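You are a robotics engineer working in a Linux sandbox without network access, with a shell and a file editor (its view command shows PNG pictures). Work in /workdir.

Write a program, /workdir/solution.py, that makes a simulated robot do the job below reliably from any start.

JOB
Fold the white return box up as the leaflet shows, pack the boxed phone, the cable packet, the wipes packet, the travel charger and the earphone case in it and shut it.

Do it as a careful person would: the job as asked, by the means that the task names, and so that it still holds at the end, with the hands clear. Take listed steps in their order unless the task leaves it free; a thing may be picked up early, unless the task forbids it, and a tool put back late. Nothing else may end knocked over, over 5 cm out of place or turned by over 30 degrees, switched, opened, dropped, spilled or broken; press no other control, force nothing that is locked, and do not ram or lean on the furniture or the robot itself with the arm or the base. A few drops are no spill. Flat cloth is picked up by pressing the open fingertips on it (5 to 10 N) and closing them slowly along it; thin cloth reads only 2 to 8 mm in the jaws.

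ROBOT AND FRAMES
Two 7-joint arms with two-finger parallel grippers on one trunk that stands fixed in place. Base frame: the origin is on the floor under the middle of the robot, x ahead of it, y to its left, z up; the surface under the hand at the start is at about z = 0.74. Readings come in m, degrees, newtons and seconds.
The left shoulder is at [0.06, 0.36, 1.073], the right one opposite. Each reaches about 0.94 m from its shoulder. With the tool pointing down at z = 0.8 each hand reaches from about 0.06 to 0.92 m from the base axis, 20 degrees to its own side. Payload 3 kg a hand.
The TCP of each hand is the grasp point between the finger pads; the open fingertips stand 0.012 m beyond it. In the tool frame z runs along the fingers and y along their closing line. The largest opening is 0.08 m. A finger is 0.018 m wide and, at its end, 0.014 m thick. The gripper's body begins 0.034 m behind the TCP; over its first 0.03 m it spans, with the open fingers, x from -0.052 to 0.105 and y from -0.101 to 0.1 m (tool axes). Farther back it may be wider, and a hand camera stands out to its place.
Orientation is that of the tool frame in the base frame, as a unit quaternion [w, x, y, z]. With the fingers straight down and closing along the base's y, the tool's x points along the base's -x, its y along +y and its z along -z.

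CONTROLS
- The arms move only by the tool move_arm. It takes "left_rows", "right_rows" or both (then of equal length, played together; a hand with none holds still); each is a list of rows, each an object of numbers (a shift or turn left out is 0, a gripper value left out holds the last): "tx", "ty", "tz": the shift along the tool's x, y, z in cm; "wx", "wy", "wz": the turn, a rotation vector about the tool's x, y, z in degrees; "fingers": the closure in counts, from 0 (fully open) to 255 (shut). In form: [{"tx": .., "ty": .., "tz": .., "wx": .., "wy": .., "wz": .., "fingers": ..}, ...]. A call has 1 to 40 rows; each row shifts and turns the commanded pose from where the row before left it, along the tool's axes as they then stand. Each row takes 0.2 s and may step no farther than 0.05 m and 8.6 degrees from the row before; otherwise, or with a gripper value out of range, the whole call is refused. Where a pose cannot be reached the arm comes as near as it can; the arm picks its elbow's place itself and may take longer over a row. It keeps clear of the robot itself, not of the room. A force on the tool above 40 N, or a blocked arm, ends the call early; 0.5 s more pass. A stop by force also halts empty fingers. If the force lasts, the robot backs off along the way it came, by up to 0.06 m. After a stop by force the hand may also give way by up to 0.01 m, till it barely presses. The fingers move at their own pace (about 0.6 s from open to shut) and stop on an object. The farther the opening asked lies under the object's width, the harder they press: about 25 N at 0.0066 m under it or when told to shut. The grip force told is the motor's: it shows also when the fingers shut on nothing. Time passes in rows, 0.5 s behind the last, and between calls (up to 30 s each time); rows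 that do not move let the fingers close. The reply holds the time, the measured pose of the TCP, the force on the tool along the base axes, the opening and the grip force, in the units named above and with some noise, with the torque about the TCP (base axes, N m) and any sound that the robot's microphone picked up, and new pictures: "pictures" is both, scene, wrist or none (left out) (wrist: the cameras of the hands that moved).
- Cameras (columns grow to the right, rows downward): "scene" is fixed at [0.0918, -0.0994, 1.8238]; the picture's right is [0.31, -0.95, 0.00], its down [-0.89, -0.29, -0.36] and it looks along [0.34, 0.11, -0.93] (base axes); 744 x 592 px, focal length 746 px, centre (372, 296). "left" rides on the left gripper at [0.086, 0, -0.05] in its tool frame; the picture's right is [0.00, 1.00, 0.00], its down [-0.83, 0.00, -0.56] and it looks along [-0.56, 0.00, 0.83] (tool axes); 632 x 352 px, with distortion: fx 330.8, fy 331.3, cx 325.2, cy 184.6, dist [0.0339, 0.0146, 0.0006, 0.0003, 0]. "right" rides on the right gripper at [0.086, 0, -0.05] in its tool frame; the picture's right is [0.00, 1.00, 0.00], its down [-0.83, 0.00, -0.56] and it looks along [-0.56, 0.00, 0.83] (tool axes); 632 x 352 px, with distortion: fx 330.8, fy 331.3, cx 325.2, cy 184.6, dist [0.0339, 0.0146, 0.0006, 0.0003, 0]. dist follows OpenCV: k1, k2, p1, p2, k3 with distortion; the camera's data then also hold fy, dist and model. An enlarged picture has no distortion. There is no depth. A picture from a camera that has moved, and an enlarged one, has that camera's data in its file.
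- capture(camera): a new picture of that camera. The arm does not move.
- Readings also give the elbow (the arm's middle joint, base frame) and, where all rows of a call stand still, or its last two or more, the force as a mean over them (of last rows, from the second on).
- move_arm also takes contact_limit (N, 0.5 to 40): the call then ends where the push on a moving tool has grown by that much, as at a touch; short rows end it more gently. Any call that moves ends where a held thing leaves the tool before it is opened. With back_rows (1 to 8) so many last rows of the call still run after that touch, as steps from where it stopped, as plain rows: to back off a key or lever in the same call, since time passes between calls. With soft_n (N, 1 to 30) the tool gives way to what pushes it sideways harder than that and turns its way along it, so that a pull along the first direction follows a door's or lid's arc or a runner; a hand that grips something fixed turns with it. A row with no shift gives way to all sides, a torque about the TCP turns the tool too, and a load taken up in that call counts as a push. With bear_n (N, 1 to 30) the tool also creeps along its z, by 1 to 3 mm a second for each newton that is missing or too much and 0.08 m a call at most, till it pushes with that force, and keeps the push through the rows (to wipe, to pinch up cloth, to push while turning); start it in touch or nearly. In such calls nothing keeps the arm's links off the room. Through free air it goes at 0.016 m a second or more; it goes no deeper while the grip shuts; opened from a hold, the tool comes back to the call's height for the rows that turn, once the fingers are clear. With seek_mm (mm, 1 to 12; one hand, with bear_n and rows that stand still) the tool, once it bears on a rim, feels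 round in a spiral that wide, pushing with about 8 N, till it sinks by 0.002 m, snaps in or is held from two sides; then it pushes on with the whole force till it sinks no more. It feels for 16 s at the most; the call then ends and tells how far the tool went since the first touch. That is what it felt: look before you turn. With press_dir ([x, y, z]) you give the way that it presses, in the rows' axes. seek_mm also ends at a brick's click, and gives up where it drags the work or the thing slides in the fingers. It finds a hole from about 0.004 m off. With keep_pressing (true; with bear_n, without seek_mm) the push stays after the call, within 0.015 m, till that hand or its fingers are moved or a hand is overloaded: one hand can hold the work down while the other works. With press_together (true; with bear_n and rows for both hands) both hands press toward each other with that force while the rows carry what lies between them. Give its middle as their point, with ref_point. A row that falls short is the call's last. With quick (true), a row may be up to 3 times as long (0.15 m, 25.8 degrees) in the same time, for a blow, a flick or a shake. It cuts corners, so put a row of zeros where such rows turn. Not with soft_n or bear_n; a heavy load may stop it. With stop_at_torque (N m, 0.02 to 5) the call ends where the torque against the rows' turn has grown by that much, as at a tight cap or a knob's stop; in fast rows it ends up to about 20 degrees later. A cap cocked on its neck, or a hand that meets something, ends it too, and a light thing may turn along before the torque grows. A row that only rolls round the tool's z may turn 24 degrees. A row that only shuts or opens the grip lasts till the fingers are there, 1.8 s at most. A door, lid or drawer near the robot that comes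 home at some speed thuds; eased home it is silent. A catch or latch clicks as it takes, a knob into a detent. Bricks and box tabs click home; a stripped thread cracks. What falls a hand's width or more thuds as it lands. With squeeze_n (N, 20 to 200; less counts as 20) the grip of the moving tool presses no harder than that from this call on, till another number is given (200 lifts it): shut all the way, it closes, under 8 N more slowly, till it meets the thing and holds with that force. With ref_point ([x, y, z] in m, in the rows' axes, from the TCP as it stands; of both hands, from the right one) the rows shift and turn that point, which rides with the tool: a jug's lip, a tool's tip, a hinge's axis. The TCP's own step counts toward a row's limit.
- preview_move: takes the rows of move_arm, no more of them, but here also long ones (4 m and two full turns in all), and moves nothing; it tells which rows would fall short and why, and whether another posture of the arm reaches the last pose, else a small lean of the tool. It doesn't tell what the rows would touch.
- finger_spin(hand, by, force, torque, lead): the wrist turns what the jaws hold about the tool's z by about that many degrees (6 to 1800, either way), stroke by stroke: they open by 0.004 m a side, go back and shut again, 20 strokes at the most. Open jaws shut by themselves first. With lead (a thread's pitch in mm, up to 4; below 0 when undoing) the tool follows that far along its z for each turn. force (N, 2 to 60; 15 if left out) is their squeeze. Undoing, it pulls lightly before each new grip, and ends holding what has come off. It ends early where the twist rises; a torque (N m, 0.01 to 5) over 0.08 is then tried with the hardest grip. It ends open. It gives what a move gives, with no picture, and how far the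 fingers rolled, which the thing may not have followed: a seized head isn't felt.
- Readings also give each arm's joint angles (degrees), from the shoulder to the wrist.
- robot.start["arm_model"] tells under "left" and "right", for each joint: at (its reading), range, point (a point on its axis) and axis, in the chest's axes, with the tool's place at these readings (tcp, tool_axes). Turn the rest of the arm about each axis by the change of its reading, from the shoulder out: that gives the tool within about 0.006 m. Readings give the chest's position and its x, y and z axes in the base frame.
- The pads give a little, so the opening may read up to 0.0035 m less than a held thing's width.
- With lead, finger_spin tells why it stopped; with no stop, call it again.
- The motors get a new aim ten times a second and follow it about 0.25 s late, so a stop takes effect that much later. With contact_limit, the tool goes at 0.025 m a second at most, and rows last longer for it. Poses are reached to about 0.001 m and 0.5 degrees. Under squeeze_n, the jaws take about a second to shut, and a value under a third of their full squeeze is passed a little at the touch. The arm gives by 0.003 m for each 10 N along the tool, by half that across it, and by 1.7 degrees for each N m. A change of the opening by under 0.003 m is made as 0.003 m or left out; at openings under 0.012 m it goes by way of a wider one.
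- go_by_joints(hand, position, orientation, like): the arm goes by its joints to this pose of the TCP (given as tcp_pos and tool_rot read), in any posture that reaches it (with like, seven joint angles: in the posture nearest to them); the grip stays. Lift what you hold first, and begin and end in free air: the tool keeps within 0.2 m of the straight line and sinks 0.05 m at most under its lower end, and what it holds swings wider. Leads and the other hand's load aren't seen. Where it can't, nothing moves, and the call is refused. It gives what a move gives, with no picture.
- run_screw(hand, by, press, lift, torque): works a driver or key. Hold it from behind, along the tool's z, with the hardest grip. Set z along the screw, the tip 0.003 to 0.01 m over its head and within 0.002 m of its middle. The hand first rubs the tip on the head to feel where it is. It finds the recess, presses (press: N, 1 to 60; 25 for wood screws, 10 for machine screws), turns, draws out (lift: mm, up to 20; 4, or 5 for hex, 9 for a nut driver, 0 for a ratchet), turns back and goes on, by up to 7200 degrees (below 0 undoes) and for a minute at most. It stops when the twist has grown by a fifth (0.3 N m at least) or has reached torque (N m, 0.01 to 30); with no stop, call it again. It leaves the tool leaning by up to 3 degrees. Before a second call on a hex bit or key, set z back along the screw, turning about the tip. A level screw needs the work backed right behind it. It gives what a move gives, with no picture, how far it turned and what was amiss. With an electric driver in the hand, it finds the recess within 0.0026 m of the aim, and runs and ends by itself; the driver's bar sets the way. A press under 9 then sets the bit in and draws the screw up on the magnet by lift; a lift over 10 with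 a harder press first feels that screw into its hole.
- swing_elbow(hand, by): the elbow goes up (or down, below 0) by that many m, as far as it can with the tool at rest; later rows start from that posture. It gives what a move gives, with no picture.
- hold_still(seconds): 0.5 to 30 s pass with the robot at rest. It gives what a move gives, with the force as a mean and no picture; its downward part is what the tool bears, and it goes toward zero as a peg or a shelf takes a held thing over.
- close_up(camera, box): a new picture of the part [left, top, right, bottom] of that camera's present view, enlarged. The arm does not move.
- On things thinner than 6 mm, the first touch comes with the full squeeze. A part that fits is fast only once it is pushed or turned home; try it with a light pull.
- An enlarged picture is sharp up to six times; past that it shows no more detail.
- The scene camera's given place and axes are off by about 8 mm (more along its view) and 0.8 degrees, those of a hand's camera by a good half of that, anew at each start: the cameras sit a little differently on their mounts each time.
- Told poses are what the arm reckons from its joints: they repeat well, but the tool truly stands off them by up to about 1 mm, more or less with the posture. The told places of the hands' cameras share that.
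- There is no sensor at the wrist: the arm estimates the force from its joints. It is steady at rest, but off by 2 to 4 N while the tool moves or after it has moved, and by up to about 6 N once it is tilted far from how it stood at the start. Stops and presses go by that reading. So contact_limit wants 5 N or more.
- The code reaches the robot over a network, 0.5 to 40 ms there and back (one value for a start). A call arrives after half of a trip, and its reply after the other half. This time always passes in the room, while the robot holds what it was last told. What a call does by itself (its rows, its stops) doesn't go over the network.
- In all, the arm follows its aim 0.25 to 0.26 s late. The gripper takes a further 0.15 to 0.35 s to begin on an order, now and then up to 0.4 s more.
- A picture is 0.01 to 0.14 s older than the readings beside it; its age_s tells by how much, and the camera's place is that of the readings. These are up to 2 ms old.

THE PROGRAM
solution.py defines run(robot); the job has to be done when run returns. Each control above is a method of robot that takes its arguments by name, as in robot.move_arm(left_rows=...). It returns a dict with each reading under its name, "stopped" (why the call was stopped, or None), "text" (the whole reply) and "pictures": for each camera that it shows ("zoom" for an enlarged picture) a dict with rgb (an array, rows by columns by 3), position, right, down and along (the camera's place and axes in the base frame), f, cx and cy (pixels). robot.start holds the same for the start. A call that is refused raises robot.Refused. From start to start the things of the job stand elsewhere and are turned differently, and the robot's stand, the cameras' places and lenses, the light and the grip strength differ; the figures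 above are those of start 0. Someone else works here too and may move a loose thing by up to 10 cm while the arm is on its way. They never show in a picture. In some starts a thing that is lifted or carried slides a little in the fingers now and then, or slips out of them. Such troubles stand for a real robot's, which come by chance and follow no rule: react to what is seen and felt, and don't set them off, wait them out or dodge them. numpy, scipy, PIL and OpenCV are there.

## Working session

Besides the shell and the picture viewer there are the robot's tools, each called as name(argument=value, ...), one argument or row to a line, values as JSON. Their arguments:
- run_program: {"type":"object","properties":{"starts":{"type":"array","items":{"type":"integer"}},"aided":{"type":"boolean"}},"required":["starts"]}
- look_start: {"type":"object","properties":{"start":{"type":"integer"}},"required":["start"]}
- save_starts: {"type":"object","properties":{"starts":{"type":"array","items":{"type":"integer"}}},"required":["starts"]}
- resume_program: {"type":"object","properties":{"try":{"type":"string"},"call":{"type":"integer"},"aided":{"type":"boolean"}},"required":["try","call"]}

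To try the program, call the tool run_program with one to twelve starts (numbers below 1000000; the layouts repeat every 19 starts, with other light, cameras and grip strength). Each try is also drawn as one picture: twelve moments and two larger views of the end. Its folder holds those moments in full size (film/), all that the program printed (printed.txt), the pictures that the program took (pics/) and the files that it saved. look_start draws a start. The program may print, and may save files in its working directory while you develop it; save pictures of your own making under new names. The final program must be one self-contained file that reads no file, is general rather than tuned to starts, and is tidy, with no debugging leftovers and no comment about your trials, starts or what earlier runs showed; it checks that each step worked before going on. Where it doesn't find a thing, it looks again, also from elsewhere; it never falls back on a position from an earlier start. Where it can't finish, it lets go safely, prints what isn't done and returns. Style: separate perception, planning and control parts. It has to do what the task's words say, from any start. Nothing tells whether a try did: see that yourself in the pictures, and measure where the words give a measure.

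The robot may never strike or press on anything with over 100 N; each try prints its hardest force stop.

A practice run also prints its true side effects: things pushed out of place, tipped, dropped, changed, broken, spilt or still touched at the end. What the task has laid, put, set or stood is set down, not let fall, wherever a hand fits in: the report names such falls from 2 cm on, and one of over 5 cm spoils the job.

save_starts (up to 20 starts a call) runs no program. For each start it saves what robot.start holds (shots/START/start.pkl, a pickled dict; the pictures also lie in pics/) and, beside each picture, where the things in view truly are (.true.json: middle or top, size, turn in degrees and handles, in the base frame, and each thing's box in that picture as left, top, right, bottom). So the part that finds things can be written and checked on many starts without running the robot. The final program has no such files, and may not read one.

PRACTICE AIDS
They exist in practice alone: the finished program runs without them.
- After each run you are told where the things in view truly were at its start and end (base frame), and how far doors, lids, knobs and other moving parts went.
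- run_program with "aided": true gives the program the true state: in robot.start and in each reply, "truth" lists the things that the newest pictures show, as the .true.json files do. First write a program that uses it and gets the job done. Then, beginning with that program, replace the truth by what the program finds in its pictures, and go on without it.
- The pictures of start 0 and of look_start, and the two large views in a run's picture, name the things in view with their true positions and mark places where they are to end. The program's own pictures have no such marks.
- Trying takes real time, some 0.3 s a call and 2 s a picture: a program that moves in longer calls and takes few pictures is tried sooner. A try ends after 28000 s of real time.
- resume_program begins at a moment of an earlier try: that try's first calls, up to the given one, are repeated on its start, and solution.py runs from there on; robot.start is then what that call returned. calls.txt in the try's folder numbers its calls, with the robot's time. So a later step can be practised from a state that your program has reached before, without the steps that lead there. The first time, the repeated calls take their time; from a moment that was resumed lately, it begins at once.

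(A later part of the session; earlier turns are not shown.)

run_program(
  starts=[3,6,8,9,13,17],
  aided=true,
)

```text
start 3: the program ran to its end; ended at 79 s after 51 calls; force stops 0; side effects: none; picture: runs/052_start3/film.png
truly, at the start (base frame, m): white return box middle [0.659, 0.028, 0.741], turned -175.0 degrees; boxed phone middle [0.47, 0.34, 0.748], turned 66.0 degrees; white return box inside top [0.659, 0.027, 0.743], turned -175.0 degrees; cable packet middle [0.443, 0.12, 0.75], turned 137.0 degrees; wipes packet middle [0.667, -0.501, 0.749], turned 50.0 degrees; travel charger middle [0.496, -0.298, 0.751], turned -125.0 degrees; earphone case middle [0.484, -0.466, 0.751], turned -98.0 degrees; white return box wall top middle [0.647, 0.166, 0.741], turned to -0.0 degrees (shut 90.0, open 0.0); white return box inner wall middle [0.645, 0.195, 0.741], turned to -0.0 degrees (shut 90.0, open 0.0); white return box front wall middle [0.65, 0.136, 0.741], turned to -0.0 degrees (shut 90.0, open 0.0); white return box right front ear middle [0.522, 0.125, 0.741], turned to -0.0 degrees (shut 90.0, open 0.0); white return box left front ear middle [0.777, 0.146, 0.741], turned to -0.0 degrees (shut 90.0, open 0.0); white return box right side middle [0.531, 0.018, 0.741], turned to 0.0 degrees (shut 90.0, open 0.0); white return box left side middle [0.786, 0.039, 0.741], turned to 0.0 degrees (shut 90.0, open 0.0); white return box right lid wing middle [0.559, -0.195, 0.741], turned to 0.0 degrees (shut 90.0, open 0.0); white return box back wall middle [0.668, -0.079, 0.741], turned to -0.0 degrees (shut 90.0, open 0.0)
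truly, at the end (base frame, m): white return box middle [0.659, 0.028, 0.741], turned -175.0 degrees; boxed phone middle [0.47, 0.34, 0.748], turned 66.0 degrees; white return box inside top [0.659, 0.027, 0.743], turned -175.0 degrees; cable packet middle [0.443, 0.12, 0.75], turned 137.0 degrees; wipes packet middle [0.667, -0.501, 0.749], turned 50.0 degrees; travel charger middle [0.496, -0.298, 0.751], turned -125.0 degrees; earphone case middle [0.484, -0.466, 0.751], turned -98.0 degrees; white return box right lid wing middle [0.559, -0.195, 0.741], turned to 0.0 degrees (shut 90.0, open 0.0); white return box lid flap middle [0.684, -0.28, 0.741], turned to 0.0 degrees (shut 90.0, open 0.0); white return box right back ear middle [0.54, -0.089, 0.741], turned to 0.0 degrees (shut 90.0, open 0.0); white return box lid middle [0.676, -0.182, 0.741], turned to 0.0 degrees (shut 90.0, open 0.0); white return box back wall middle [0.668, -0.079, 0.741], turned to -0.0 degrees (shut 90.0, open 0.0); white return box right side middle [0.531, 0.018, 0.741], turned to 0.0 degrees (shut 90.0, open 0.0); white return box left lid wing middle [0.794, -0.176, 0.741], turned to 0.0 degrees (shut 90.0, open 0.0); white return box left back ear middle [0.795, -0.068, 0.741], turned to 0.0 degrees (shut 90.0, open 0.0); white return box right front ear middle [0.522, 0.125, 0.741], turned to -0.0 degrees (shut 90.0, open 0.0)
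truly, parts that move: white return box wall top turns from 90 (shut) to 0 (open) degrees: -0 at the start, -0 to -0 on the way, -0 at the end; white return box inner wall turns from 90 (shut) to 0 (open) degrees: -0 at the start, -0 to -0 on the way, -0 at the end; white return box front wall turns from 90 (shut) to 0 (open) degrees: -0 at the start, -0 to -0 on the way, -0 at the end; white return box right front ear turns from 90 (shut) to 0 (open) degrees: -0 at the start, -0 to -0 on the way, -0 at the end; white return box left front ear turns from 90 (shut) to 0 (open) degrees: -0 at the start, -0 to -0 on the way, -0 at the end; white return box right side turns from 90 (shut) to 0 (open) degrees: 0 at the start, 0 to 0 on the way, 0 at the end; white return box left side turns from 90 (shut) to 0 (open) degrees: 0 at the start, 0 to 0 on the way, 0 at the end; white return box right lid wing turns from 90 (shut) to 0 (open) degrees: 0 at the start, 0 to 0 on the way, 0 at the end
Trouble making room: the right arm has no room there.
Trouble making room: the right arm has no room there.
Trouble making room: the right arm has no room there.
Trouble making room: the right arm has no room there.
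Trouble making room: the right arm has no room there.

start 6: the program ran to its end; ended at 765 s after 449 calls; force stops 2, the hardest at 55 N; side effects: rb box lid is still touched; rb buds was dropped, not set down; picture: runs/052_start6/film.png
truly, at the start (base frame, m): white return box middle [0.575, -0.014, 0.741], turned -168.0 degrees; boxed phone middle [0.653, 0.319, 0.748], turned -126.0 degrees; white return box inside top [0.575, -0.016, 0.743], turned -168.0 degrees; wipes packet middle [0.649, -0.449, 0.749], turned 53.0 degrees; travel charger middle [0.478, -0.405, 0.751], turned -48.0 degrees; earphone case middle [0.782, -0.454, 0.751], turned 167.0 degrees; white return box wall top middle [0.546, 0.121, 0.741], turned to -0.0 degrees (shut 90.0, open 0.0); white return box inner wall middle [0.539, 0.15, 0.741], turned to -0.0 degrees (shut 90.0, open 0.0); white return box right lid wing middle [0.506, -0.249, 0.741], turned to 0.0 degrees (shut 90.0, open 0.0); white return box front wall middle [0.552, 0.092, 0.741], turned to -0.0 degrees (shut 90.0, open 0.0); white return box left front ear middle [0.677, 0.118, 0.741], turned to -0.0 degrees (shut 90.0, open 0.0); white return box lid middle [0.62, -0.22, 0.741], turned to 0.0 degrees (shut 90.0, open 0.0); white return box lid flap middle [0.641, -0.317, 0.741], turned to 0.0 degrees (shut 90.0, open 0.0); white return box right back ear middle [0.473, -0.146, 0.741], turned to 0.0 degrees (shut 90.0, open 0.0); white return box left side middle [0.7, 0.013, 0.741], turned to 0.0 degrees (shut 90.0, open 0.0); white return box back wall middle [0.598, -0.12, 0.741], turned to -0.0 degrees (shut 90.0, open 0.0)
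truly, at the end (base frame, m): white return box middle [0.551, -0.375, 0.756], turned -90.0 degrees; boxed phone middle [0.652, 0.357, 0.748], turned -126.0 degrees; white return box inside top [0.553, -0.375, 0.757], turned -90.0 degrees; wipes packet middle [0.547, -0.342, 0.768], turned -4.0 degrees; travel charger middle [0.479, -0.419, 0.751], turned -46.0 degrees; earphone case middle [0.632, -0.07, 0.751], turned 93.0 degrees; white return box right lid wing middle [0.761, -0.473, 0.779], turned to 85.4 degrees (shut 90.0, open 0.0); white return box lid middle [0.76, -0.374, 0.758], turned to 3.1 degrees (shut 90.0, open 0.0); white return box lid flap middle [0.846, -0.374, 0.789], turned to 53.6 degrees (shut 90.0, open 0.0); white return box right back ear middle [0.633, -0.447, 0.769], turned to 89.8 degrees (shut 90.0, open 0.0); white return box back wall middle [0.658, -0.374, 0.744], turned to 16.0 degrees (shut 90.0, open 0.0); white return box left lid wing middle [0.76, -0.274, 0.779], turned to 82.1 degrees (shut 90.0, open 0.0); white return box left back ear middle [0.634, -0.302, 0.768], turned to 87.5 degrees (shut 90.0, open 0.0); white return box right side middle [0.556, -0.477, 0.782], turned to 89.0 degrees (shut 90.0, open 0.0); white return box left side middle [0.555, -0.273, 0.782], turned to 89.3 degrees (shut 90.0, open 0.0); white return box inner wall middle [0.483, -0.375, 0.797], turned to 92.9 degrees (shut 90.0, open 0.0)
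truly, parts that move: white return box wall top turns from 90 (shut) to 0 (open) degrees: -0 at the start, -0.6 to 86.9 on the way, 86.3 at the end; white return box inner wall turns from 90 (shut) to 0 (open) degrees: -0 at the start, -0 to 121.6 on the way, 92.9 at the end; white return box right lid wing turns from 90 (shut) to 0 (open) degrees: 0 at the start, 0 to 148.6 on the way, 85.4 at the end; white return box front wall turns from 90 (shut) to 0 (open) degrees: -0 at the start, -0.1 to 91.3 on the way, 89.5 at the end; white return box left front ear turns from 90 (shut) to 0 (open) degrees: -0 at the start, -14.4 to 157.1 on the way, 89.6 at the end; white return box lid turns from 90 (shut) to 0 (open) degrees: 0 at the start, -0.1 to 31.8 on the way, 3.1 at the end; white return box lid flap turns from 90 (shut) to 0 (open) degrees: 0 at the start, 0 to 102 on the way, 53.6 at the end; white return box right back ear turns from 90 (shut) to 0 (open) degrees: 0 at the start, -21.3 to 155.3 on the way, 89.8 at the end
Trouble folding the front: the left hand stopped: stopped in row 24 (left hand): the force on the tool passed its limit at 42 N (the readings are from after the stop); the commanded pose is now the measured one.
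Trouble folding the front: the left hand stopped: stopped in row 24 (left hand): the force on the tool passed its limit at 55 N (the readings are from after the stop); the commanded pose is now the measured one.
Trouble packing the earphone case: the right hand stopped: stopped in row 29 (right hand): the arm was blocked (hand on something outside); the commanded pose is now the measured one.
Stopped: the right hand stopped: stopped in row 2 (right hand): the arm was blocked (hand on something outside); the commanded pose is now the measured one. Not done: pack the earphone case; pack the travel charger; pack the cable packet; pack the boxed phone; shut the box.
The hands could not be taken away: the right hand stopped: stopped in row 2 (right hand): the arm was blocked (hand on something outside); the commanded pose is now the measured one.

start 8: the program ran to its end; ended at 811 s after 476 calls; force stops 1, the hardest at 40 N; side effects: none; picture: runs/052_start8/film.png
truly, at the start (base frame, m): white return box middle [0.502, -0.014, 0.741], turned 177.0 degrees; boxed phone middle [0.452, 0.429, 0.748], turned -30.0 degrees; white return box inside top [0.502, -0.015, 0.743], turned 177.0 degrees; cable packet middle [0.37, 0.25, 0.75], turned -161.0 degrees; wipes packet middle [0.507, -0.411, 0.749], turned -101.0 degrees; travel charger middle [0.595, -0.471, 0.751], turned -32.0 degrees; earphone case middle [0.358, -0.402, 0.751], turned -89.0 degrees; white return box lid flap middle [0.484, -0.323, 0.741], turned to 0.0 degrees (shut 90.0, open 0.0); white return box lid middle [0.49, -0.225, 0.741], turned to 0.0 degrees (shut 90.0, open 0.0); white return box left lid wing middle [0.607, -0.235, 0.741], turned to 0.0 degrees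 (shut 90.0, open 0.0); white return box right front ear middle [0.381, 0.101, 0.741], turned to -0.0 degrees (shut 90.0, open 0.0); white return box right side middle [0.374, -0.006, 0.741], turned to 0.0 degrees (shut 90.0, open 0.0); white return box front wall middle [0.509, 0.094, 0.741], turned to -0.0 degrees (shut 90.0, open 0.0); white return box wall top middle [0.51, 0.124, 0.741], turned to -0.0 degrees (shut 90.0, open 0.0); white return box inner wall middle [0.512, 0.153, 0.741], turned to -0.0 degrees (shut 90.0, open 0.0); white return box right lid wing middle [0.372, -0.221, 0.741], turned to 0.0 degrees (shut 90.0, open 0.0)
truly, at the end (base frame, m): white return box middle [0.533, 0.039, 0.741], turned -179.0 degrees; boxed phone middle [0.452, 0.429, 0.748], turned -30.0 degrees; white return box inside top [0.533, 0.038, 0.743], turned -179.0 degrees; cable packet middle [0.424, 0.297, 0.75], turned -161.0 degrees; wipes packet middle [0.507, -0.411, 0.749], turned -101.0 degrees; travel charger middle [0.595, -0.471, 0.751], turned -32.0 degrees; earphone case middle [0.358, -0.402, 0.751], turned -89.0 degrees; white return box lid flap middle [0.536, -0.235, 0.851], turned to 45.0 degrees (shut 90.0, open 0.0); white return box right lid wing middle [0.437, -0.155, 0.815], turned to 87.1 degrees (shut 90.0, open 0.0); white return box lid middle [0.535, -0.16, 0.796], turned to 5.0 degrees (shut 90.0, open 0.0); white return box left lid wing middle [0.633, -0.153, 0.815], turned to 86.5 degrees (shut 90.0, open 0.0); white return box wall top middle [0.532, 0.118, 0.795], turned to 87.2 degrees (shut 90.0, open 0.0); white return box front wall middle [0.532, 0.121, 0.768], turned to 89.5 degrees (shut 90.0, open 0.0); white return box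 inner wall middle [0.532, 0.114, 0.769], turned to 92.0 degrees (shut 90.0, open 0.0)
truly, parts that move: white return box lid flap turns from 90 (shut) to 0 (open) degrees: 0 at the start, 0 to 80.7 on the way, 45 at the end; white return box lid turns from 90 (shut) to 0 (open) degrees: 0 at the start, -0.1 to 28.8 on the way, 5 at the end; white return box left lid wing turns from 90 (shut) to 0 (open) degrees: 0 at the start, 0 to 149 on the way, 86.5 at the end; white return box right front ear turns from 90 (shut) to 0 (open) degrees: -0 at the start, -23.1 to 154.5 on the way, 89.6 at the end; white return box right side turns from 90 (shut) to 0 (open) degrees: 0 at the start, 0 to 146.3 on the way, 89.1 at the end; white return box front wall turns from 90 (shut) to 0 (open) degrees: -0 at the start, -0 to 90.6 on the way, 89.5 at the end; white return box wall top turns from 90 (shut) to 0 (open) degrees: -0 at the start, -0.9 to 87.9 on the way, 87.2 at the end; white return box inner wall turns from 90 (shut) to 0 (open) degrees: -0 at the start, -0 to 123.2 on the way, 92 at the end
Trouble moving the flat box: the right hand stopped: stopped in row 24 (right hand): the arm was blocked (forearm on something outside); the commanded pose is now the measured one.
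Trouble folding the front: the left hand stopped: stopped in row 30 (right hand): the force on the tool passed its limit at 40 N (the readings are from after the stop); the commanded pose is now the measured one.
Stopped: no success in folding the flap. Not done: fold the lid's wings and flap; pack the wipes packet; pack the earphone case; pack the travel charger; pack the cable packet; pack the boxed phone; shut the box.

start 9: the program ran to its end; ended at 460 s after 292 calls; force stops 5, the hardest at 45 N; side effects: rb box front is still touched; rb box inner is still touched; rb box lid is still touched; picture: runs/052_start9/film.png
truly, at the start (base frame, m): white return box middle [0.499, -0.012, 0.741], turned -157.0 degrees; boxed phone middle [0.463, 0.325, 0.748], turned 149.0 degrees; white return box inside top [0.5, -0.013, 0.743], turned -157.0 degrees; cable packet middle [0.72, 0.129, 0.75], turned 174.0 degrees; wipes packet middle [0.488, -0.516, 0.749], turned 110.0 degrees; travel charger middle [0.364, -0.34, 0.751], turned 20.0 degrees; earphone case middle [0.656, -0.532, 0.751], turned 131.0 degrees; white return box left side middle [0.617, 0.038, 0.741], turned to 0.0 degrees (shut 90.0, open 0.0); white return box left back ear middle [0.659, -0.061, 0.741], turned to 0.0 degrees (shut 90.0, open 0.0); white return box left front ear middle [0.576, 0.137, 0.741], turned to -0.0 degrees (shut 90.0, open 0.0); white return box back wall middle [0.541, -0.111, 0.741], turned to -0.0 degrees (shut 90.0, open 0.0); white return box front wall middle [0.457, 0.088, 0.741], turned to -0.0 degrees (shut 90.0, open 0.0); white return box wall top middle [0.446, 0.116, 0.741], turned to -0.0 degrees (shut 90.0, open 0.0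); white return box inner wall middle [0.434, 0.143, 0.741], turned to -0.0 degrees (shut 90.0, open 0.0); white return box left lid wing middle [0.691, -0.164, 0.741], turned to 0.0 degrees (shut 90.0, open 0.0); leaflet middle [0.853, -0.151, 0.873], turned -87.0 degrees
truly, at the end (base frame, m): white return box middle [0.52, 0.033, 0.741], turned 179.0 degrees; boxed phone middle [0.463, 0.325, 0.748], turned 149.0 degrees; white return box inside top [0.52, 0.031, 0.743], turned 179.0 degrees; cable packet middle [0.661, 0.292, 0.75], turned 174.0 degrees; wipes packet middle [0.488, -0.516, 0.749], turned 110.0 degrees; earphone case middle [0.656, -0.532, 0.751], turned 131.0 degrees; white return box inner wall middle [0.521, 0.089, 0.79], turned to 103.1 degrees (shut 90.0, open 0.0); white return box wall top middle [0.521, 0.113, 0.798], turned to 11.1 degrees (shut 90.0, open 0.0); white return box lid middle [0.517, -0.179, 0.741], turned to 0.0 degrees (shut 90.0, open 0.0); white return box back wall middle [0.519, -0.076, 0.741], turned to -0.0 degrees (shut 90.0, open 0.0); white return box left back ear middle [0.625, -0.076, 0.768], turned to -2.3 degrees (shut 90.0, open 0.0); white return box right back ear middle [0.41, -0.073, 0.767], turned to -6.3 degrees (shut 90.0, open 0.0); white return box left side middle [0.626, 0.031, 0.768], turned to 81.2 degrees (shut 90.0, open 0.0); white return box right side middle [0.415, 0.034, 0.768], turned to 82.4 degrees (shut 90.0, open 0.0); white return box left lid wing middle [0.634, -0.184, 0.742], turned to 0.2 degrees (shut 90.0, open 0.0); white return box right lid wing middle [0.4, -0.18, 0.742], turned to 0.3 degrees (shut 90.0, open 0.0)
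truly, parts that move: white return box left side turns from 90 (shut) to 0 (open) degrees: 0 at the start, 0 to 143.5 on the way, 81.2 at the end; white return box left back ear turns from 90 (shut) to 0 (open) degrees: 0 at the start, -16.2 to 0.1 on the way, -2.3 at the end; white return box left front ear turns from 90 (shut) to 0 (open) degrees: -0 at the start, -16 to 153.7 on the way, 91 at the end; white return box back wall turns from 90 (shut) to 0 (open) degrees: -0 at the start, -0.1 to 0.1 on the way, -0 at the end; white return box front wall turns from 90 (shut) to 0 (open) degrees: -0 at the start, -0.1 to 92.2 on the way, 90.6 at the end; white return box wall top turns from 90 (shut) to 0 (open) degrees: -0 at the start, -2.9 to 11.6 on the way, 11.1 at the end; white return box inner wall turns from 90 (shut) to 0 (open) degrees: -0 at the start, -0 to 103.1 on the way, 103.1 at the end; white return box left lid wing turns from 90 (shut) to 0 (open) degrees: 0 at the start, 0 to 0.2 on the way, 0.2 at the end
Trouble folding the side: the left hand stopped: stopped in row 1 (left hand): the force on the tool passed its limit at 40 N (the readings are from after the stop); the commanded pose is now the measured one.
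Trouble folding the side: the left hand stopped: stopped in row 4 (right hand): the force on the tool passed its limit at 42 N (the readings are from after the stop); the commanded pose is now the measured one.
Trouble folding the front: the left hand stopped: stopped in row 23 (left hand): the force on the tool passed its limit at 45 N (the readings are from after the stop); the commanded pose is now the measured one.
Trouble folding the front: the left hand stopped: stopped in row 21 (left hand): the force on the tool passed its limit at 44 N (the readings are from after the stop); the commanded pose is now the measured one.
Trouble folding the front: the left hand stopped: stopped in row 24 (left hand): the force on the tool passed its limit at 41 N (the readings are from after the stop); the commanded pose is now the measured one.

start 13: the program ran to its end; ended at 441 s after 267 calls; force stops 4, the hardest at 56 N; side effects: none; picture: runs/052_start13/film.png
truly, at the start (base frame, m): white return box middle [0.556, -0.044, 0.741], turned 166.0 degrees; boxed phone middle [0.477, 0.338, 0.748], turned -108.0 degrees; white return box inside top [0.555, -0.046, 0.743], turned 166.0 degrees; cable packet middle [0.643, 0.203, 0.75], turned -168.0 degrees; wipes packet middle [0.748, -0.413, 0.749], turned -164.0 degrees; travel charger middle [0.643, -0.407, 0.751], turned 39.0 degrees; earphone case middle [0.49, -0.513, 0.751], turned -164.0 degrees; white return box lid middle [0.504, -0.249, 0.741], turned to 0.0 degrees (shut 90.0, open 0.0); white return box right lid wing middle [0.389, -0.223, 0.741], turned to 0.0 degrees (shut 90.0, open 0.0); white return box lid flap middle [0.479, -0.344, 0.741], turned to 0.0 degrees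 (shut 90.0, open 0.0); white return box back wall middle [0.529, -0.149, 0.741], turned to -0.0 degrees (shut 90.0, open 0.0); white return box right front ear middle [0.458, 0.092, 0.741], turned to -0.0 degrees (shut 90.0, open 0.0); white return box right back ear middle [0.405, -0.117, 0.741], turned to 0.0 degrees (shut 90.0, open 0.0); white return box left lid wing middle [0.617, -0.281, 0.741], turned to 0.0 degrees (shut 90.0, open 0.0); white return box right side middle [0.431, -0.013, 0.741], turned to 0.0 degrees (shut 90.0, open 0.0); white return box front wall middle [0.582, 0.061, 0.741], turned to -0.0 degrees (shut 90.0, open 0.0)
truly, at the end (base frame, m): white return box middle [0.516, 0.026, 0.742], turned 179.0 degrees; boxed phone middle [0.477, 0.338, 0.748], turned -108.0 degrees; white return box inside top [0.516, 0.025, 0.743], turned 179.0 degrees; cable packet middle [0.649, 0.303, 0.75], turned -167.0 degrees; wipes packet middle [0.748, -0.413, 0.749], turned -164.0 degrees; travel charger middle [0.643, -0.407, 0.751], turned 39.0 degrees; earphone case middle [0.49, -0.513, 0.751], turned -164.0 degrees; white return box inner wall middle [0.517, 0.137, 0.814], turned to 47.8 degrees (shut 90.0, open 0.0); white return box wall top middle [0.517, 0.142, 0.786], turned to 3.9 degrees (shut 90.0, open 0.0); white return box lid flap middle [0.512, -0.284, 0.742], turned to 0.2 degrees (shut 90.0, open 0.0); white return box right lid wing middle [0.396, -0.187, 0.742], turned to 0.3 degrees (shut 90.0, open 0.0); white return box lid middle [0.513, -0.185, 0.741], turned to 0.0 degrees (shut 90.0, open 0.0); white return box right front ear middle [0.441, 0.106, 0.772], turned to 89.1 degrees (shut 90.0, open 0.0); white return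 box front wall middle [0.517, 0.124, 0.763], turned to 52.4 degrees (shut 90.0, open 0.0)
truly, parts that move: white return box lid turns from 90 (shut) to 0 (open) degrees: 0 at the start, -0.1 to 0.1 on the way, 0 at the end; white return box right lid wing turns from 90 (shut) to 0 (open) degrees: 0 at the start, 0 to 0.3 on the way, 0.3 at the end; white return box lid flap turns from 90 (shut) to 0 (open) degrees: 0 at the start, 0 to 0.2 on the way, 0.2 at the end; white return box back wall turns from 90 (shut) to 0 (open) degrees: -0 at the start, -0.1 to 0.1 on the way, -0 at the end; white return box right front ear turns from 90 (shut) to 0 (open) degrees: -0 at the start, -20.6 to 152.3 on the way, 89.1 at the end; white return box right back ear turns from 90 (shut) to 0 (open) degrees: 0 at the start, -20.8 to 0 on the way, -6.2 at the end; white return box left lid wing turns from 90 (shut) to 0 (open) degrees: 0 at the start, 0 to 0.3 on the way, 0.3 at the end; white return box right side turns from 90 (shut) to 0 (open) degrees: 0 at the start, 0 to 145.3 on the way, 82.3 at the end
Trouble folding the front: the left hand stopped: stopped in row 23 (left hand): the force on the tool passed its limit at 40 N (the readings are from after the stop); the commanded pose is now the measured one.
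Trouble folding the front: the left hand stopped: stopped in row 23 (left hand): the force on the tool passed its limit at 56 N (the readings are from after the stop); the commanded pose is now the measured one.
Trouble folding the front: the left hand stopped: stopped in row 23 (left hand): the force on the tool passed its limit at 55 N (the readings are from after the stop); the commanded pose is now the measured one.
Trouble folding the front: the left hand stopped: stopped in row 21 (left hand): the force on the tool passed its limit at 43 N (the readings are from after the stop); the commanded pose is now the measured one.
Stopped: no success in folding the front. Not done: roll the front wall over and lock it; fold the back ears in; raise the back wall and the lid; fold the lid's wings and flap; pack the wipes packet; pack the earphone case; pack the travel charger; pack the cable packet; pack the boxed phone; shut the box.

start 17: the program ran to its end; ended at 294 s after 200 calls; force stops 4, the hardest at 40 N; side effects: none; picture: runs/052_start17/film.png
truly, at the start (base frame, m): white return box middle [0.542, 0.0, 0.741], turned -176.0 degrees; boxed phone middle [0.682, 0.251, 0.748], turned 8.0 degrees; white return box inside top [0.542, -0.002, 0.743], turned -176.0 degrees; cable packet middle [0.617, 0.43, 0.75], turned 65.0 degrees; wipes packet middle [0.829, -0.428, 0.749], turned 16.0 degrees; travel charger middle [0.55, -0.402, 0.751], turned 107.0 degrees; earphone case middle [0.468, -0.418, 0.751], turned -103.0 degrees; white return box left front ear middle [0.662, 0.116, 0.741], turned to -0.0 degrees (shut 90.0, open 0.0); white return box lid flap middle [0.562, -0.309, 0.741], turned to 0.0 degrees (shut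 90.0, open 0.0); white return box lid middle [0.556, -0.211, 0.741], turned to 0.0 degrees (shut 90.0, open 0.0); white return box right lid wing middle [0.439, -0.222, 0.741], turned to 0.0 degrees (shut 90.0, open 0.0); white return box wall top middle [0.532, 0.138, 0.741], turned to -0.0 degrees (shut 90.0, open 0.0); white return box left side middle [0.669, 0.009, 0.741], turned to 0.0 degrees (shut 90.0, open 0.0); white return box inner wall middle [0.53, 0.167, 0.741], turned to -0.0 degrees (shut 90.0, open 0.0); white return box front wall middle [0.534, 0.108, 0.741], turned to -0.0 degrees (shut 90.0, open 0.0); white return box left lid wing middle [0.673, -0.206, 0.741], turned to 0.0 degrees (shut 90.0, open 0.0)
truly, at the end (base frame, m): white return box middle [0.586, -0.04, 0.742], turned 172.0 degrees; boxed phone middle [0.658, 0.307, 0.748], turned 0.0 degrees; white return box inside top [0.586, -0.042, 0.744], turned 172.0 degrees; cable packet middle [0.617, 0.43, 0.75], turned 65.0 degrees; wipes packet middle [0.829, -0.428, 0.749], turned 16.0 degrees; travel charger middle [0.55, -0.402, 0.751], turned 107.0 degrees; earphone case middle [0.468, -0.418, 0.751], turned -103.0 degrees; white return box lid flap middle [0.544, -0.347, 0.749], turned to 0.9 degrees (shut 90.0, open 0.0); white return box right lid wing middle [0.441, -0.237, 0.745], turned to 1.3 degrees (shut 90.0, open 0.0); white return box lid middle [0.557, -0.249, 0.745], turned to 3.4 degrees (shut 90.0, open 0.0); white return box right back ear middle [0.446, -0.13, 0.752], turned to 0.6 degrees (shut 90.0, open 0.0)
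truly, parts that move: white return box left front ear turns from 90 (shut) to 0 (open) degrees: -0 at the start, -16.7 to -0 on the way, -2.9 at the end; white return box lid flap turns from 90 (shut) to 0 (open) degrees: 0 at the start, 0 to 1.2 on the way, 0.9 at the end; white return box lid turns from 90 (shut) to 0 (open) degrees: 0 at the start, -0.1 to 19.3 on the way, 3.4 at the end; white return box right lid wing turns from 90 (shut) to 0 (open) degrees: 0 at the start, 0 to 1.3 on the way, 1.3 at the end; white return box wall top turns from 90 (shut) to 0 (open) degrees: -0 at the start, -0 to 1.3 on the way, 0.4 at the end; white return box left side turns from 90 (shut) to 0 (open) degrees: 0 at the start, 0 to 143.8 on the way, 81.3 at the end; white return box inner wall turns from 90 (shut) to 0 (open) degrees: -0 at the start, -0 to 1.2 on the way, 0.5 at the end; white return box front wall turns from 90 (shut) to 0 (open) degrees: -0 at the start, -3.4 to 0.9 on the way, -0.6 at the end
Trouble folding the ear: the left hand stopped: stopped in row 15 (right hand): the force on the tool passed its limit at 40 N (the readings are from after the stop); the commanded pose is now the measured one.
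Trouble folding the ear: the left hand stopped: stopped in row 16 (right hand): the force on the tool passed its limit at 40 N (the readings are from after the stop); the commanded pose is now the measured one.
Trouble folding the ear: the left hand stopped: stopped in row 15 (right hand): the force on the tool passed its limit at 40 N (the readings are from after the stop); the commanded pose is now the measured one.
Trouble folding the ear: the left hand stopped: stopped in row 16 (right hand): the force on the tool passed its limit at 40 N (the readings are from after the stop); the commanded pose is now the measured one.
Stopped: no success in folding the ear. Not done: fold the front ears in; raise the front wall; roll the front wall over and lock it; fold the back ears in; raise the back wall and the lid; fold the lid's wings and flap; pack the wipes packet; pack the earphone case; pack the travel charger; pack the cable packet; pack the boxed phone; shut the box.
```

```bash
cd /workdir/runs; cut -c1-210 052_start6/log.txt | sed 's/stopped in row/row/; s/(the readings.*//; s/the force on the tool passed its limit at//' | grep -v PRINT | tail -62
```

```text
46 t67 sight put boxed phone err[0.7 0.1] 0.3 whole 0.89 true in box [-153.4 -347.1 8.0] 41.9
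51 t78 look place_blank moved 0 err[0.1 -0.4] 0.2  cpu 0
64 t99 look shift_blank moved 1 err[-0.7 -0.0] 0.2  cpu 0
64 t99 == fold the sides up
83 t125 look lift moved 3 err[0.0 -0.2] -0.3 *side+ 10/10 cpu 0
91 t138 look lift moved 2 err[-0.5 0.3] 0.1 *side- 4/4 cpu 0
99 t151 look lift moved 0 err[0.1 -0.5] 0.3 *side- 22/22 cpu 0
120 t184 look bend moved 0 err[0.3 -0.4] 0.4 *side- 82/83 cpu 0
127 t202 look bend moved 2 err[1.6 -1.3] 0.8 *side+ 82/84 cpu 0
127 t202 == fold the front ears in
142 t230 look fold_ears moved 1 err[0.6 -0.6] 0.4 *ear+- 90/90 cpu 0
153 t252 look fold_ears moved 1 err[0.0 -0.8] 0.2 *ear-- 89/90 cpu 0
153 t252 == raise the front wall
174 t286 look lift moved 1 err[-0.4 -0.8] 0.3 *inner 12/11 cpu 0
184 t309 look raise_front_wall moved 1 err[0.2 -1.0] 0.3 *inner 25/27 *front 46/46 cpu 0
184 t309 == roll the front wall over and lock it
199 t335 ! lock_front_wall row 24 (left hand):  42 N 
208 t347 look hold moved 11 err[0.5 -11.5] 0.3 front 41/51 cpu 0
214 t353 look hold moved 0 err[0.2 -11.7] 0.3 front 41/51 cpu 0
217 t364 ! lock_front_wall row 24 (left hand):  55 N 
226 t375 look hold moved 6 err[0.5 -13.1] 0.0 front 41/52 cpu 0
232 t381 look hold moved 12 err[0.8 -0.9] 0.1 ear+- 108/90 ear-- 106/90 cpu 0
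238 t386 look hold moved 0 err[0.7 -1.3] 0.1 ear+- 108/90 ear-- 106/90 cpu 0
244 t392 look hold moved 0 err[0.6 -1.1] 0.1 ear+- 108/90 ear-- 106/90 cpu 0
261 t426 ! lock_front_wall  heard: click, click
266 t436 look lock_front_wall moved 1 err[-0.0 -1.5] -0.1 side+ 88/83 ear+- 108/90 ear-- 106/90 *front 89/90 cpu 0
266 t436 == fold the back ears in
272 t444 look hold moved 0 err[0.1 -1.3] -0.2 ear+- 108/90 ear-- 106/90 cpu 0
278 t450 look hold moved 0 err[-0.0 -1.3] -0.2 ear+- 108/91 ear-- 106/91 cpu 0
291 t476 look fold_ears moved 1 err[0.6 -0.3] -0.3 ear+- 108/91 ear-- 106/91 inner 98/93 top 82/86 *ear++ 111/91 cpu 0
301 t498 look fold_ears moved 0 err[-0.4 -0.3] -0.3 ear+- 108/90 ear-- 106/90 inner 98/92 top 82/87 ear++ 111/91 *ear-+ 100/89 cpu 0
301 t498 == raise the back wall and the lid
308 t508 look hold moved 0 err[-0.3 -0.3] -0.3 ear+- 108/90 ear-- 106/90 inner 98/92 top 82/87 ear++ 112/91 ear-+ 100/89 cpu 0
314 t514 look hold moved 0 err[-0.3 -0.4] -0.3 ear+- 108/90 ear-- 106/90 inner 98/92 top 82/87 ear++ 112/91 ear-+ 100/89 cpu 0
325 t534 look lift moved 0 err[-0.3 -0.4] -0.3 ear+- 108/90 ear-- 106/90 inner 98/92 top 82/87 ear++ 112/91 ear-+ 100/89 *flap 18/18 cpu 0
334 t547 look hold moved 0 err[-0.5 -0.4] -0.2 ear+- 108/90 ear-- 106/90 inner 98/92 top 82/87 ear++ 111/91 ear-+ 101/89 cpu 0
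340 t553 look hold moved 0 err[-0.5 -0.4] -0.2 ear+- 108/90 ear-- 106/90 inner 98/92 top 82/87 ear++ 110/91 ear-+ 101/89 cpu 0
346 t569 look raise_lid moved 0 err[-0.1 -0.3] -0.2 ear+- 108/90 ear-- 106/90 inner 98/92 top 82/87 ear++ 110/91 *back 20/-0 *lid 11/11 cpu 1
346 t569 == fold the lid's wings and flap
353 t580 look hold moved 1 err[0.4 -0.5] -0.1 ear+- 108/90 ear-- 106/90 inner 98/92 top 82/87 ear++ 110/91 *back 20/20 *lid 11/11 cpu 1
359 t588 look hold moved 2 err[0.5 3.8] -0.3 ear+- 108/90 ear-- 106/90 inner 98/92 top 82/87 ear++ 110/91 back 0/18 cpu 0
370 t608 look lift moved 0 err[-0.3 3.6] -0.6 ear+- 108/90 ear-- 106/90 inner 98/93 top 82/87 ear++ 110/91 back -0/18 *wing+ 16/17 cpu 0
378 t624 look bend moved 0 err[-0.3 3.6] -0.6 ear+- 108/90 ear-- 106/90 inner 98/93 top 82/87 ear++ 110/91 back 0/18 *wing+ 86/87 cpu 0
387 t638 look lift moved 0 err[-0.4 3.1] 0.1 ear+- 108/90 ear-- 106/90 inner 98/93 top 82/87 ear++ 110/91 back 0/18 *wing- 9/11 cpu 0
395 t654 look bend moved 0 err[-0.1 3.8] 0.1 ear+- 108/90 ear-- 106/90 inner 98/93 top 82/87 ear++ 110/91 back -0/18 *wing- 86/86 cpu 0
403 t671 look bend moved 0 err[-0.1 3.7] 0.1 ear+- 108/90 ear-- 106/90 inner 98/93 top 82/87 ear++ 110/91 *flap 59/58 back 0/18 cpu 0
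403 t671 == pack the wipes packet
414 t694 sight move_thing wipes packet err[-0.6 -0.6] 0.3 whole 1.00 true in box [-73.8 477.9 9.0] 52.9
418 t699 put wipes packet right [0.65 -0.45 53.26] -> [0.59 0.07 270.15] lean 0
420 t705 look put moved 2 err[-0.3 -0.7] 0.2 ear+- 108/90 ear-- 106/90 inner 98/93 top 82/86 ear++ 110/91 flap 62/58 *back 83/21 *lid 96/6 cpu 12
425 t724 sight put wipes packet err[0.2 -7.2] 0.2 whole 1.00 true in box [-19.4 -36.7 12.0] 89.8
425 t724 == pack the earphone case
429 t732 sight move_thing earphone case err[-1.3 0.2] -0.2 whole 1.00 true in box [-206.7 484.9 11.0] -13.2
433 t737 put earphone case right [0.78 -0.45 -13.20] -> [0.64 0.05 270.18] lean 0
435 t742 look pack>move_thing>put>look NOT FOUND
439 t748 ! pack>move_thing>put>look>approach>travel  heard: thud
440 t748 look pack>move_thing>put>look NOT FOUND
442 t751 look pack>move_thing>put>look NOT FOUND
443 t759 ! pack>move_thing>put row 29 (right hand): the arm was blocked (hand on something outside); the commanded pose is now the measured one 
446 t762 ! pack>let_go>rise row 2 (right hand): the arm was blocked (hand on something outside); the commanded pose is now the measured one 
449 t765 ! withdraw>let_go>rise row 2 (right hand): the arm was blocked (hand on something outside); the commanded pose is now the measured one 
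449 t765 end cpu 45 side+ 89 side- 89 front 90 top 86 inner 93 back 16 lid 3 flap 54 wing+ 85 wing- 82 ear++ 90 ear+- 90 ear-+ 88 ear-- 90
```

View /workdir/runs/052_start6/film.png

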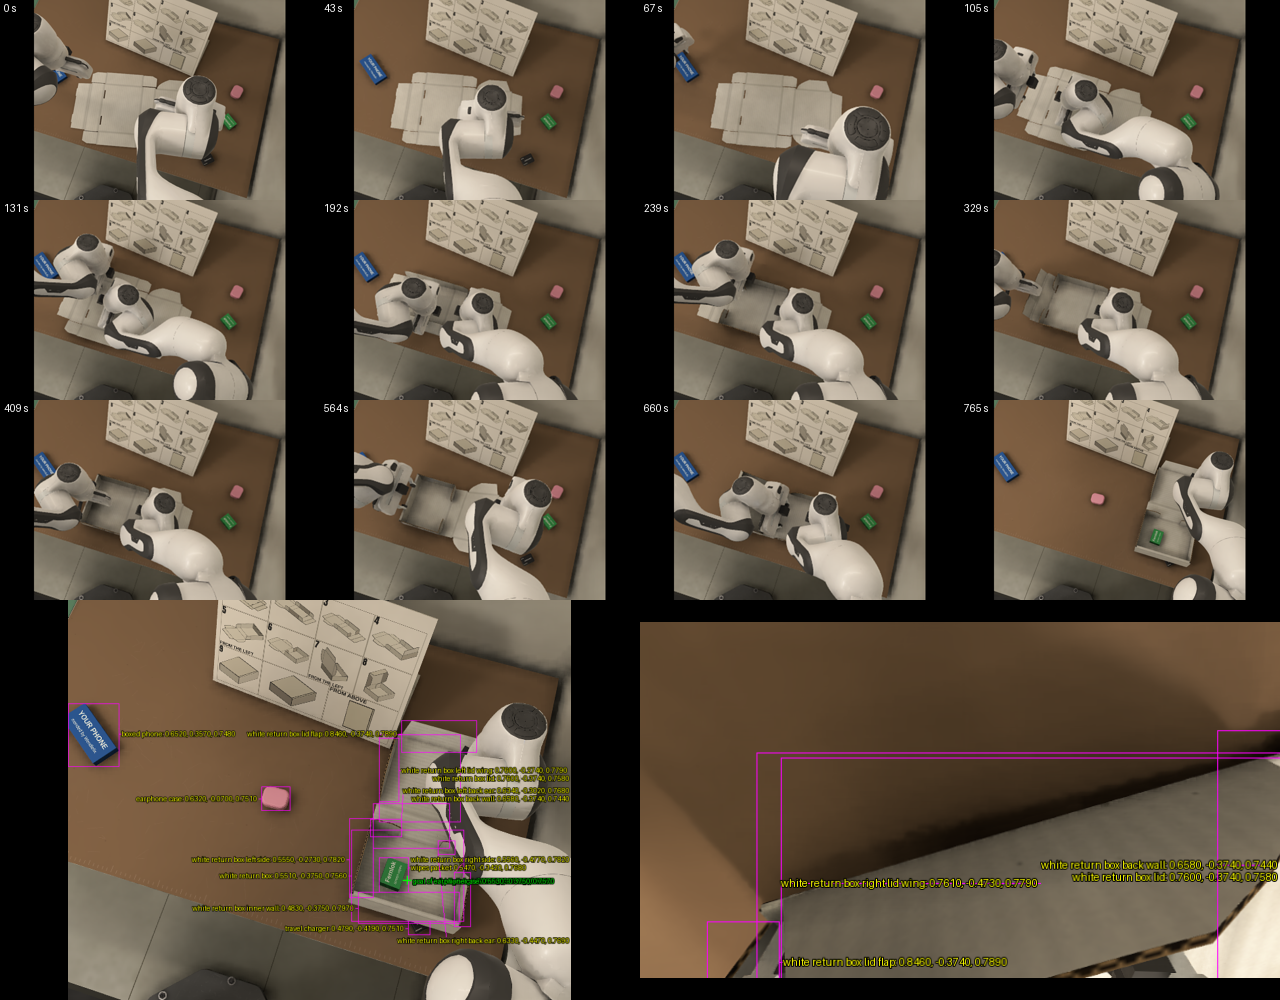

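```bash
cd /workdir/runs; cat > ../dev/lg.sh <<'E'
#!/bin/bash
# lg.sh RUN [grep-pattern]
cd /workdir/runs; sed 's/stopped in row/row/; s/(the readings.*//; s/; the commanded.*//; s/the force on the tool passed its limit at//; s/ cpu [0-3]$//' $1/log.txt | grep -v PRINT | grep -E "${2:-.}" | cut -c1-${3:-170}
E
cat > ../dev/mv.sh <<'E'
#!/bin/bash
# mv.sh RUN FROM TO [q]
cd /workdir/runs; awk -v a=$2 -v b=$3 '$1>=a && $1<=b' $1/moves.txt | grep -v capture | sed -E 's/ (move_arm|hold_still|go_by_joints) ([a-z_<>]*>)?/ /; s/stopped in row/row/; s/\(the readings.*//; s/; the commanded.*//; s/the force on the tool passed its limit at//; s/ +$//' | if [ -z "$4" ]; then sed 's/ q\[[^]]*\]//g'; else cat; fi
E
chmod +x ../dev/*.sh; for s in 8 9 13 17; do echo "-- $s"; ../dev/lg.sh 052_start$s '!|lift|bend|fold_ears|raise_front|room|calib' 120; done; ../dev/mv.sh 052_start6 112 127
```

```text
-- 8
7 t6 room [0.290 -0.582 0.526] [0.774 -0.078 0.000] box [0.505 -0.013 176.795]
29 t47 calibrated err[0.1 1.3] -0.0 work [0.530 0.035 180.000]
52 t87 ! place_blank>shift_blank>retire>travel row 24 (right hand): the arm was blocked (forearm on something outside)
115 t184 look lift moved 1 err[-0.2 0.8] 0.0 *side+ 15/18
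123 t197 look lift moved 0 err[-0.5 0.9] 0.2 *side- 17/17
144 t230 look bend moved 0 err[-0.4 0.7] 0.2 *side- 82/83
151 t246 look bend moved 1 err[-0.1 1.2] 0.2 *side+ 84/84
162 t270 look fold_ears moved 0 err[0.2 0.9] 0.2 *ear+- 90/91
172 t290 look fold_ears moved 0 err[-0.8 0.8] 0.1 *ear-- 89/89
195 t323 look lift moved 1 err[-0.7 0.4] 0.2 *inner 15/12
205 t346 look raise_front_wall moved 2 err[-0.7 3.4] 0.2 *inner 96/30 *front 45/45
242 t400 ! lock_front_wall  heard: click, click
251 t423 ! lock_front_wall row 30 (right hand):  40 N 
319 t529 look fold_ears moved 1 err[-0.5 0.8] 0.3 side- 84/89 inner 98/92 top 82/88 *ear++ 111/91
330 t552 look fold_ears moved 0 err[-0.8 0.6] 0.3 inner 98/91 top 82/88 ear++ 111/91 *ear-+ 97/90
355 t590 look lift moved 0 err[-0.3 -0.0] 0.4 inner 98/91 top 82/88 ear++ 112/91 ear-+ 97/90 *flap 19/20
397 t660 look lift moved 1 err[-0.9 4.5] 0.2 inner 98/92 top 82/88 ear++ 110/91 back 0/18 *wing+ 6/8
408 t678 look lift moved 0 err[-1.1 5.6] 0.2 inner 98/92 top 82/88 ear++ 110/91 back 1/18 *wing+ 19/23
416 t695 look bend moved 1 err[-1.3 4.1] 0.3 inner 98/92 top 82/88 ear++ 110/91 back 1/18 *wing+ 87/87
426 t711 look lift moved 0 err[-0.6 5.0] 0.7 inner 98/92 top 82/88 ear++ 110/91 back 0/19 *wing- 16/16
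434 t727 look bend moved 0 err[-0.5 4.8] 0.7 inner 98/92 top 82/87 ear++ 110/91 back 0/19 *wing- 86/87
442 t744 look bend moved 0 err[-0.5 4.9] 0.7 inner 98/92 top 82/87 ear++ 110/90 *flap 44/43 back 0/20
450 t760 look bend moved 0 err[-0.4 5.0] 0.7 inner 98/92 top 82/87 ear++ 110/90 *flap 44/44 back -0/20
458 t777 look bend moved 0 err[-0.8 4.3] -0.2 inner 98/92 top 82/87 ear++ 110/90 *flap 45/44 back -0/20
466 t794 look bend moved 0 err[-0.6 4.5] -0.2 inner 98/92 top 82/87 ear++ 110/90 *flap 46/45 back -0/20
-- 9
7 t7 room [0.286 -0.678 0.430] [0.762 -0.154 3.000] box [0.500 -0.008 202.968]
31 t51 calibrated err[0.4 0.0] 0.1 work [0.514 0.035 180.000]
87 t135 ! fold_sides>lift row 1 (left hand):  40 N 
110 t160 ! fold_sides>lift row 4 (right hand):  42 N 
135 t190 look lift moved 2 err[0.5 -0.3] 0.2 *side+ 19/20
143 t204 look lift moved 2 err[-0.0 -0.0] 0.6 *side- 17/17
164 t237 look bend moved 0 err[0.3 0.1] 0.6 *side- 82/83
171 t253 look bend moved 0 err[0.4 0.0] 0.6 *side+ 83/84
183 t278 look fold_ears moved 0 err[0.5 -0.9] 0.6 *ear+- 91/92
193 t304 look fold_ears moved 0 err[-0.5 -0.9] 0.5 *ear-- 91/92
217 t339 look lift moved 1 err[-0.1 -0.6] 0.5 *inner 15/13
227 t362 look raise_front_wall moved 0 err[-0.4 -0.9] 0.4 *inner 25/29 top 5/0 *front 46/47
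244 t392 ! lock_front_wall row 23 (left hand):  45 N 
262 t419 ! lock_front_wall row 21 (left hand):  44 N 
292 t460 ! lock_front_wall row 24 (left hand):  41 N 
-- 13
7 t5 room [0.334 -0.682 0.426] [0.762 -0.034 -7.000] box [0.554 -0.044 165.646]
29 t46 calibrated err[-0.1 -0.2] -0.1 work [0.514 0.035 180.000]
85 t128 look lift moved 1 err[0.5 0.4] 0.0 *side+ 17/18
93 t142 look lift moved 1 err[0.3 0.6] 0.4 *side- 9/9
101 t155 look lift moved 0 err[0.2 0.7] 0.4 *side- 24/25
122 t189 look bend moved 1 err[0.8 1.6] 0.7 *side- 82/83
129 t206 look bend moved 3 err[-1.4 3.2] -0.2 *side+ 84/84
140 t228 look fold_ears moved 4 err[0.7 1.4] 0.8 *ear+- 89/89
150 t253 look fold_ears moved 1 err[-0.3 0.6] 0.4 *ear-- 90/91
174 t287 look lift moved 1 err[0.1 0.1] 0.5 *inner 15/13
184 t310 look raise_front_wall moved 0 err[0.2 -0.3] 0.6 *inner 25/28 *front 46/46
202 t342 ! lock_front_wall row 23 (left hand):  40 N 
220 t369 ! lock_front_wall row 23 (left hand):  56 N 
238 t397 ! lock_front_wall row 23 (left hand):  55 N 
256 t424 ! lock_front_wall row 21 (left hand):  43 N 
-- 17
7 t7 room [0.386 -0.634 0.478] [0.774 -0.154 -4.000] box [0.542 -0.001 183.969]
32 t52 calibrated err[-1.4 -0.5] 0.0 work [0.518 0.035 180.000]
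85 t124 look lift moved 1 err[-0.9 -0.7] -0.2 *side+ 108/20
93 t138 look lift moved 2 err[-0.3 -0.2] 0.2 side+ 108/20 *side- 8/8
101 t152 look lift moved 0 err[-0.6 -0.3] 0.2 side+ 108/20 *side- 24/24
122 t185 look bend moved 0 err[-0.5 -0.3] 0.2 side+ 108/20 *side- 81/83
125 t193 ! fold_ears row 15 (right hand):  40 N 
145 t218 ! fold_ears row 16 (right hand):  40 N 
167 t247 ! fold_ears row 15 (right hand):  40 N 
189 t275 ! fold_ears row 16 (right hand):  40 N 
112 t168.3 press r [-0.2 159.3 16.7] F[4 1 24] w80.0
114 t170.6 travel l [-118.1 20.4 76.0] F[-1 1 -2] w79.6
115 t171.7 bend l [-118.0 20.3 23.8] F[-1 2 -1] w79.6
116 t174.6 bend l [-29.4 20.2 41.7] F[-9 0 9] w80.0
117 t180.1 wait l [-27.6 19.8 39.4] F[-7 1 7] w80.0 | r [0.2 159.5 16.7] F[4 1 24] w80.0
118 t182.5 bend l [-93.0 20.0 85.6] F[-1 1 -1] w79.6
119 t184.5 travel l [0.6 -129.6 158.7] F[-2 1 -1] w79.6
121 t187.7 travel l [121.9 20.1 65.6] F[-0 0 -1] w79.6
122 t188.6 bend l [121.2 20.1 15.6] F[-1 1 -1] w79.6
123 t191.5 bend l [29.3 20.3 40.2] F[12 -3 15] w80.0
124 t197.0 wait l [26.7 20.0 37.7] F[6 0 7] w80.0 | r [-0.3 159.7 16.9] F[2 1 23] w80.0
125 t198.8 bend l [93.7 19.7 85.6] F[0 1 -3] w79.6
126 t201.5 travel l [0.1 -129.1 159.0] F[0 -0 -2] w79.6
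```

```bash
cd /workdir/runs; ../dev/mv.sh 052_start9 79 87; echo; ../dev/mv.sh 052_start9 102 110; echo; ../dev/mv.sh 052_start8 435 441 q; ../dev/mv.sh 052_start6 398 400 q;  ../dev/lg.sh 052_start8 'lock' 150; ../dev/mv.sh 052_start8 50 52 q
```

```text
79 t125.4 press r [0.2 -3.0 17.4] F[2 3 14] w80.1
80 t126.3 press r [0.2 -2.9 17.2] F[2 2 24] w80.1
82 t128.6 travel l [122.7 -65.2 63.9] F[1 3 1] w80.1
83 t130.2 swing l [122.1 -65.0 64.2] F[-1 0 1] w80.1
84 t131.1 lift l [122.1 -64.2 34.5] F[-2 1 2] w80.1
85 t132.4 lift l [122.1 -64.7 14.5] F[-0 1 7] w79.7
86 t133.7 lift l [116.1 -64.9 13.9] F[9 1 10] w80.1
87 t134.6 lift l [114.4 -65.0 14.1] F[1 2 2] w80.1 row 1 (left hand):  40 N

102 t150.3 press r [-0.2 -2.8 17.4] F[1 3 25] w80.1
104 t152.7 travel l [122.3 -65.1 64.3] F[-1 2 2] w80.1
105 t153.8 swing l [122.6 -65.3 64.3] F[-1 1 1] w80.1
106 t154.7 lift l [122.3 -65.3 34.4] F[-1 2 3] w80.1
107 t156.1 lift l [122.2 -64.9 14.5] F[1 0 6] w79.9
108 t157.4 lift l [114.9 -65.1 14.0] F[6 4 8] w80.1
109 t158.1 lift l [114.6 -65.0 14.0] F[12 2 10] w80.1
110 t159.5 lift l [111.7 -65.8 14.5] F[-0 0 0] w80.1 row 4 (right hand):  42 N

435 t729.9 travel r [0.1 346.1 101.7] F[-1 -2 1] w40.0 q[-18 15 22 141 -13 26 -76]
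436 t731.0 bend r [-0.3 346.9 20.7] F[-0 -1 0] w40.0 q[-11 28 14 138 -23 16 -68]
437 t733.9 bend r [-0.5 294.0 47.4] F[0 12 4] w40.0 q[-8 24 17 138 -21 20 -63]
438 t739.5 wait l [-0.5 139.3 17.8] F[1 -1 25] w80.0 q[3 56 37 108 -32 13 -35] | r [-0.6 293.5 47.8] F[-2 12 4] w40.0 q[-8 24 17 138 -21 20 -63]
439 t741.1 bend r [0.6 324.5 79.2] F[-1 -2 0] w40.0 q[-14 19 20 140 -16 23 -70]
440 t742.1 rise r [1.0 324.7 102.0] F[-1 -2 -1] w40.0 q[-16 15 23 141 -13 26 -73]
441 t744.0 travel r [0.1 279.5 173.4] F[-0 -1 -1] w80.0 q[-15 5 28 139 -4 36 -74]
398 t660.4 bend r [-0.2 290.4 47.2] F[1 5 1] w39.6 q[-10 28 18 130 -22 24 -64]
399 t665.9 wait l [-0.5 140.2 17.4] F[-1 -1 24] w79.6 q[2 62 40 99 -35 20 -37] | r [-0.2 290.2 47.1] F[1 4 1] w39.6 q[-10 28 18 130 -22 24 -64]
400 t667.6 bend r [0.1 324.9 80.1] F[-0 1 -0] w39.6 q[-16 23 21 133 -18 27 -70]
52 t87 ! place_blank>shift_blank>retire>travel row 24 (right hand): the arm was blocked (forearm on something outside)
205 t346 == roll the front wall over and lock it
242 t400 ! lock_front_wall  heard: click, click
248 t411 look lock_front_wall moved 2 err[-0.2 6.1] 0.3 *front 60/90
251 t423 ! lock_front_wall row 30 (right hand):  40 N 
296 t492 look lock_front_wall moved 4 err[-0.1 0.9] 0.4 *front 90/90
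50 t80.3 put r [93.4 -306.0 105.1] F[-1 -1 0] w79.7 q[59 52 3 72 -3 55 43]
52 t86.7 travel r [0.2 281.2 316.3] F[-1 -1 1] w79.7 q[62 -29 -49 140 -25 62 29] row 24 (right hand): the arm was blocked (forearm on something outside)
```

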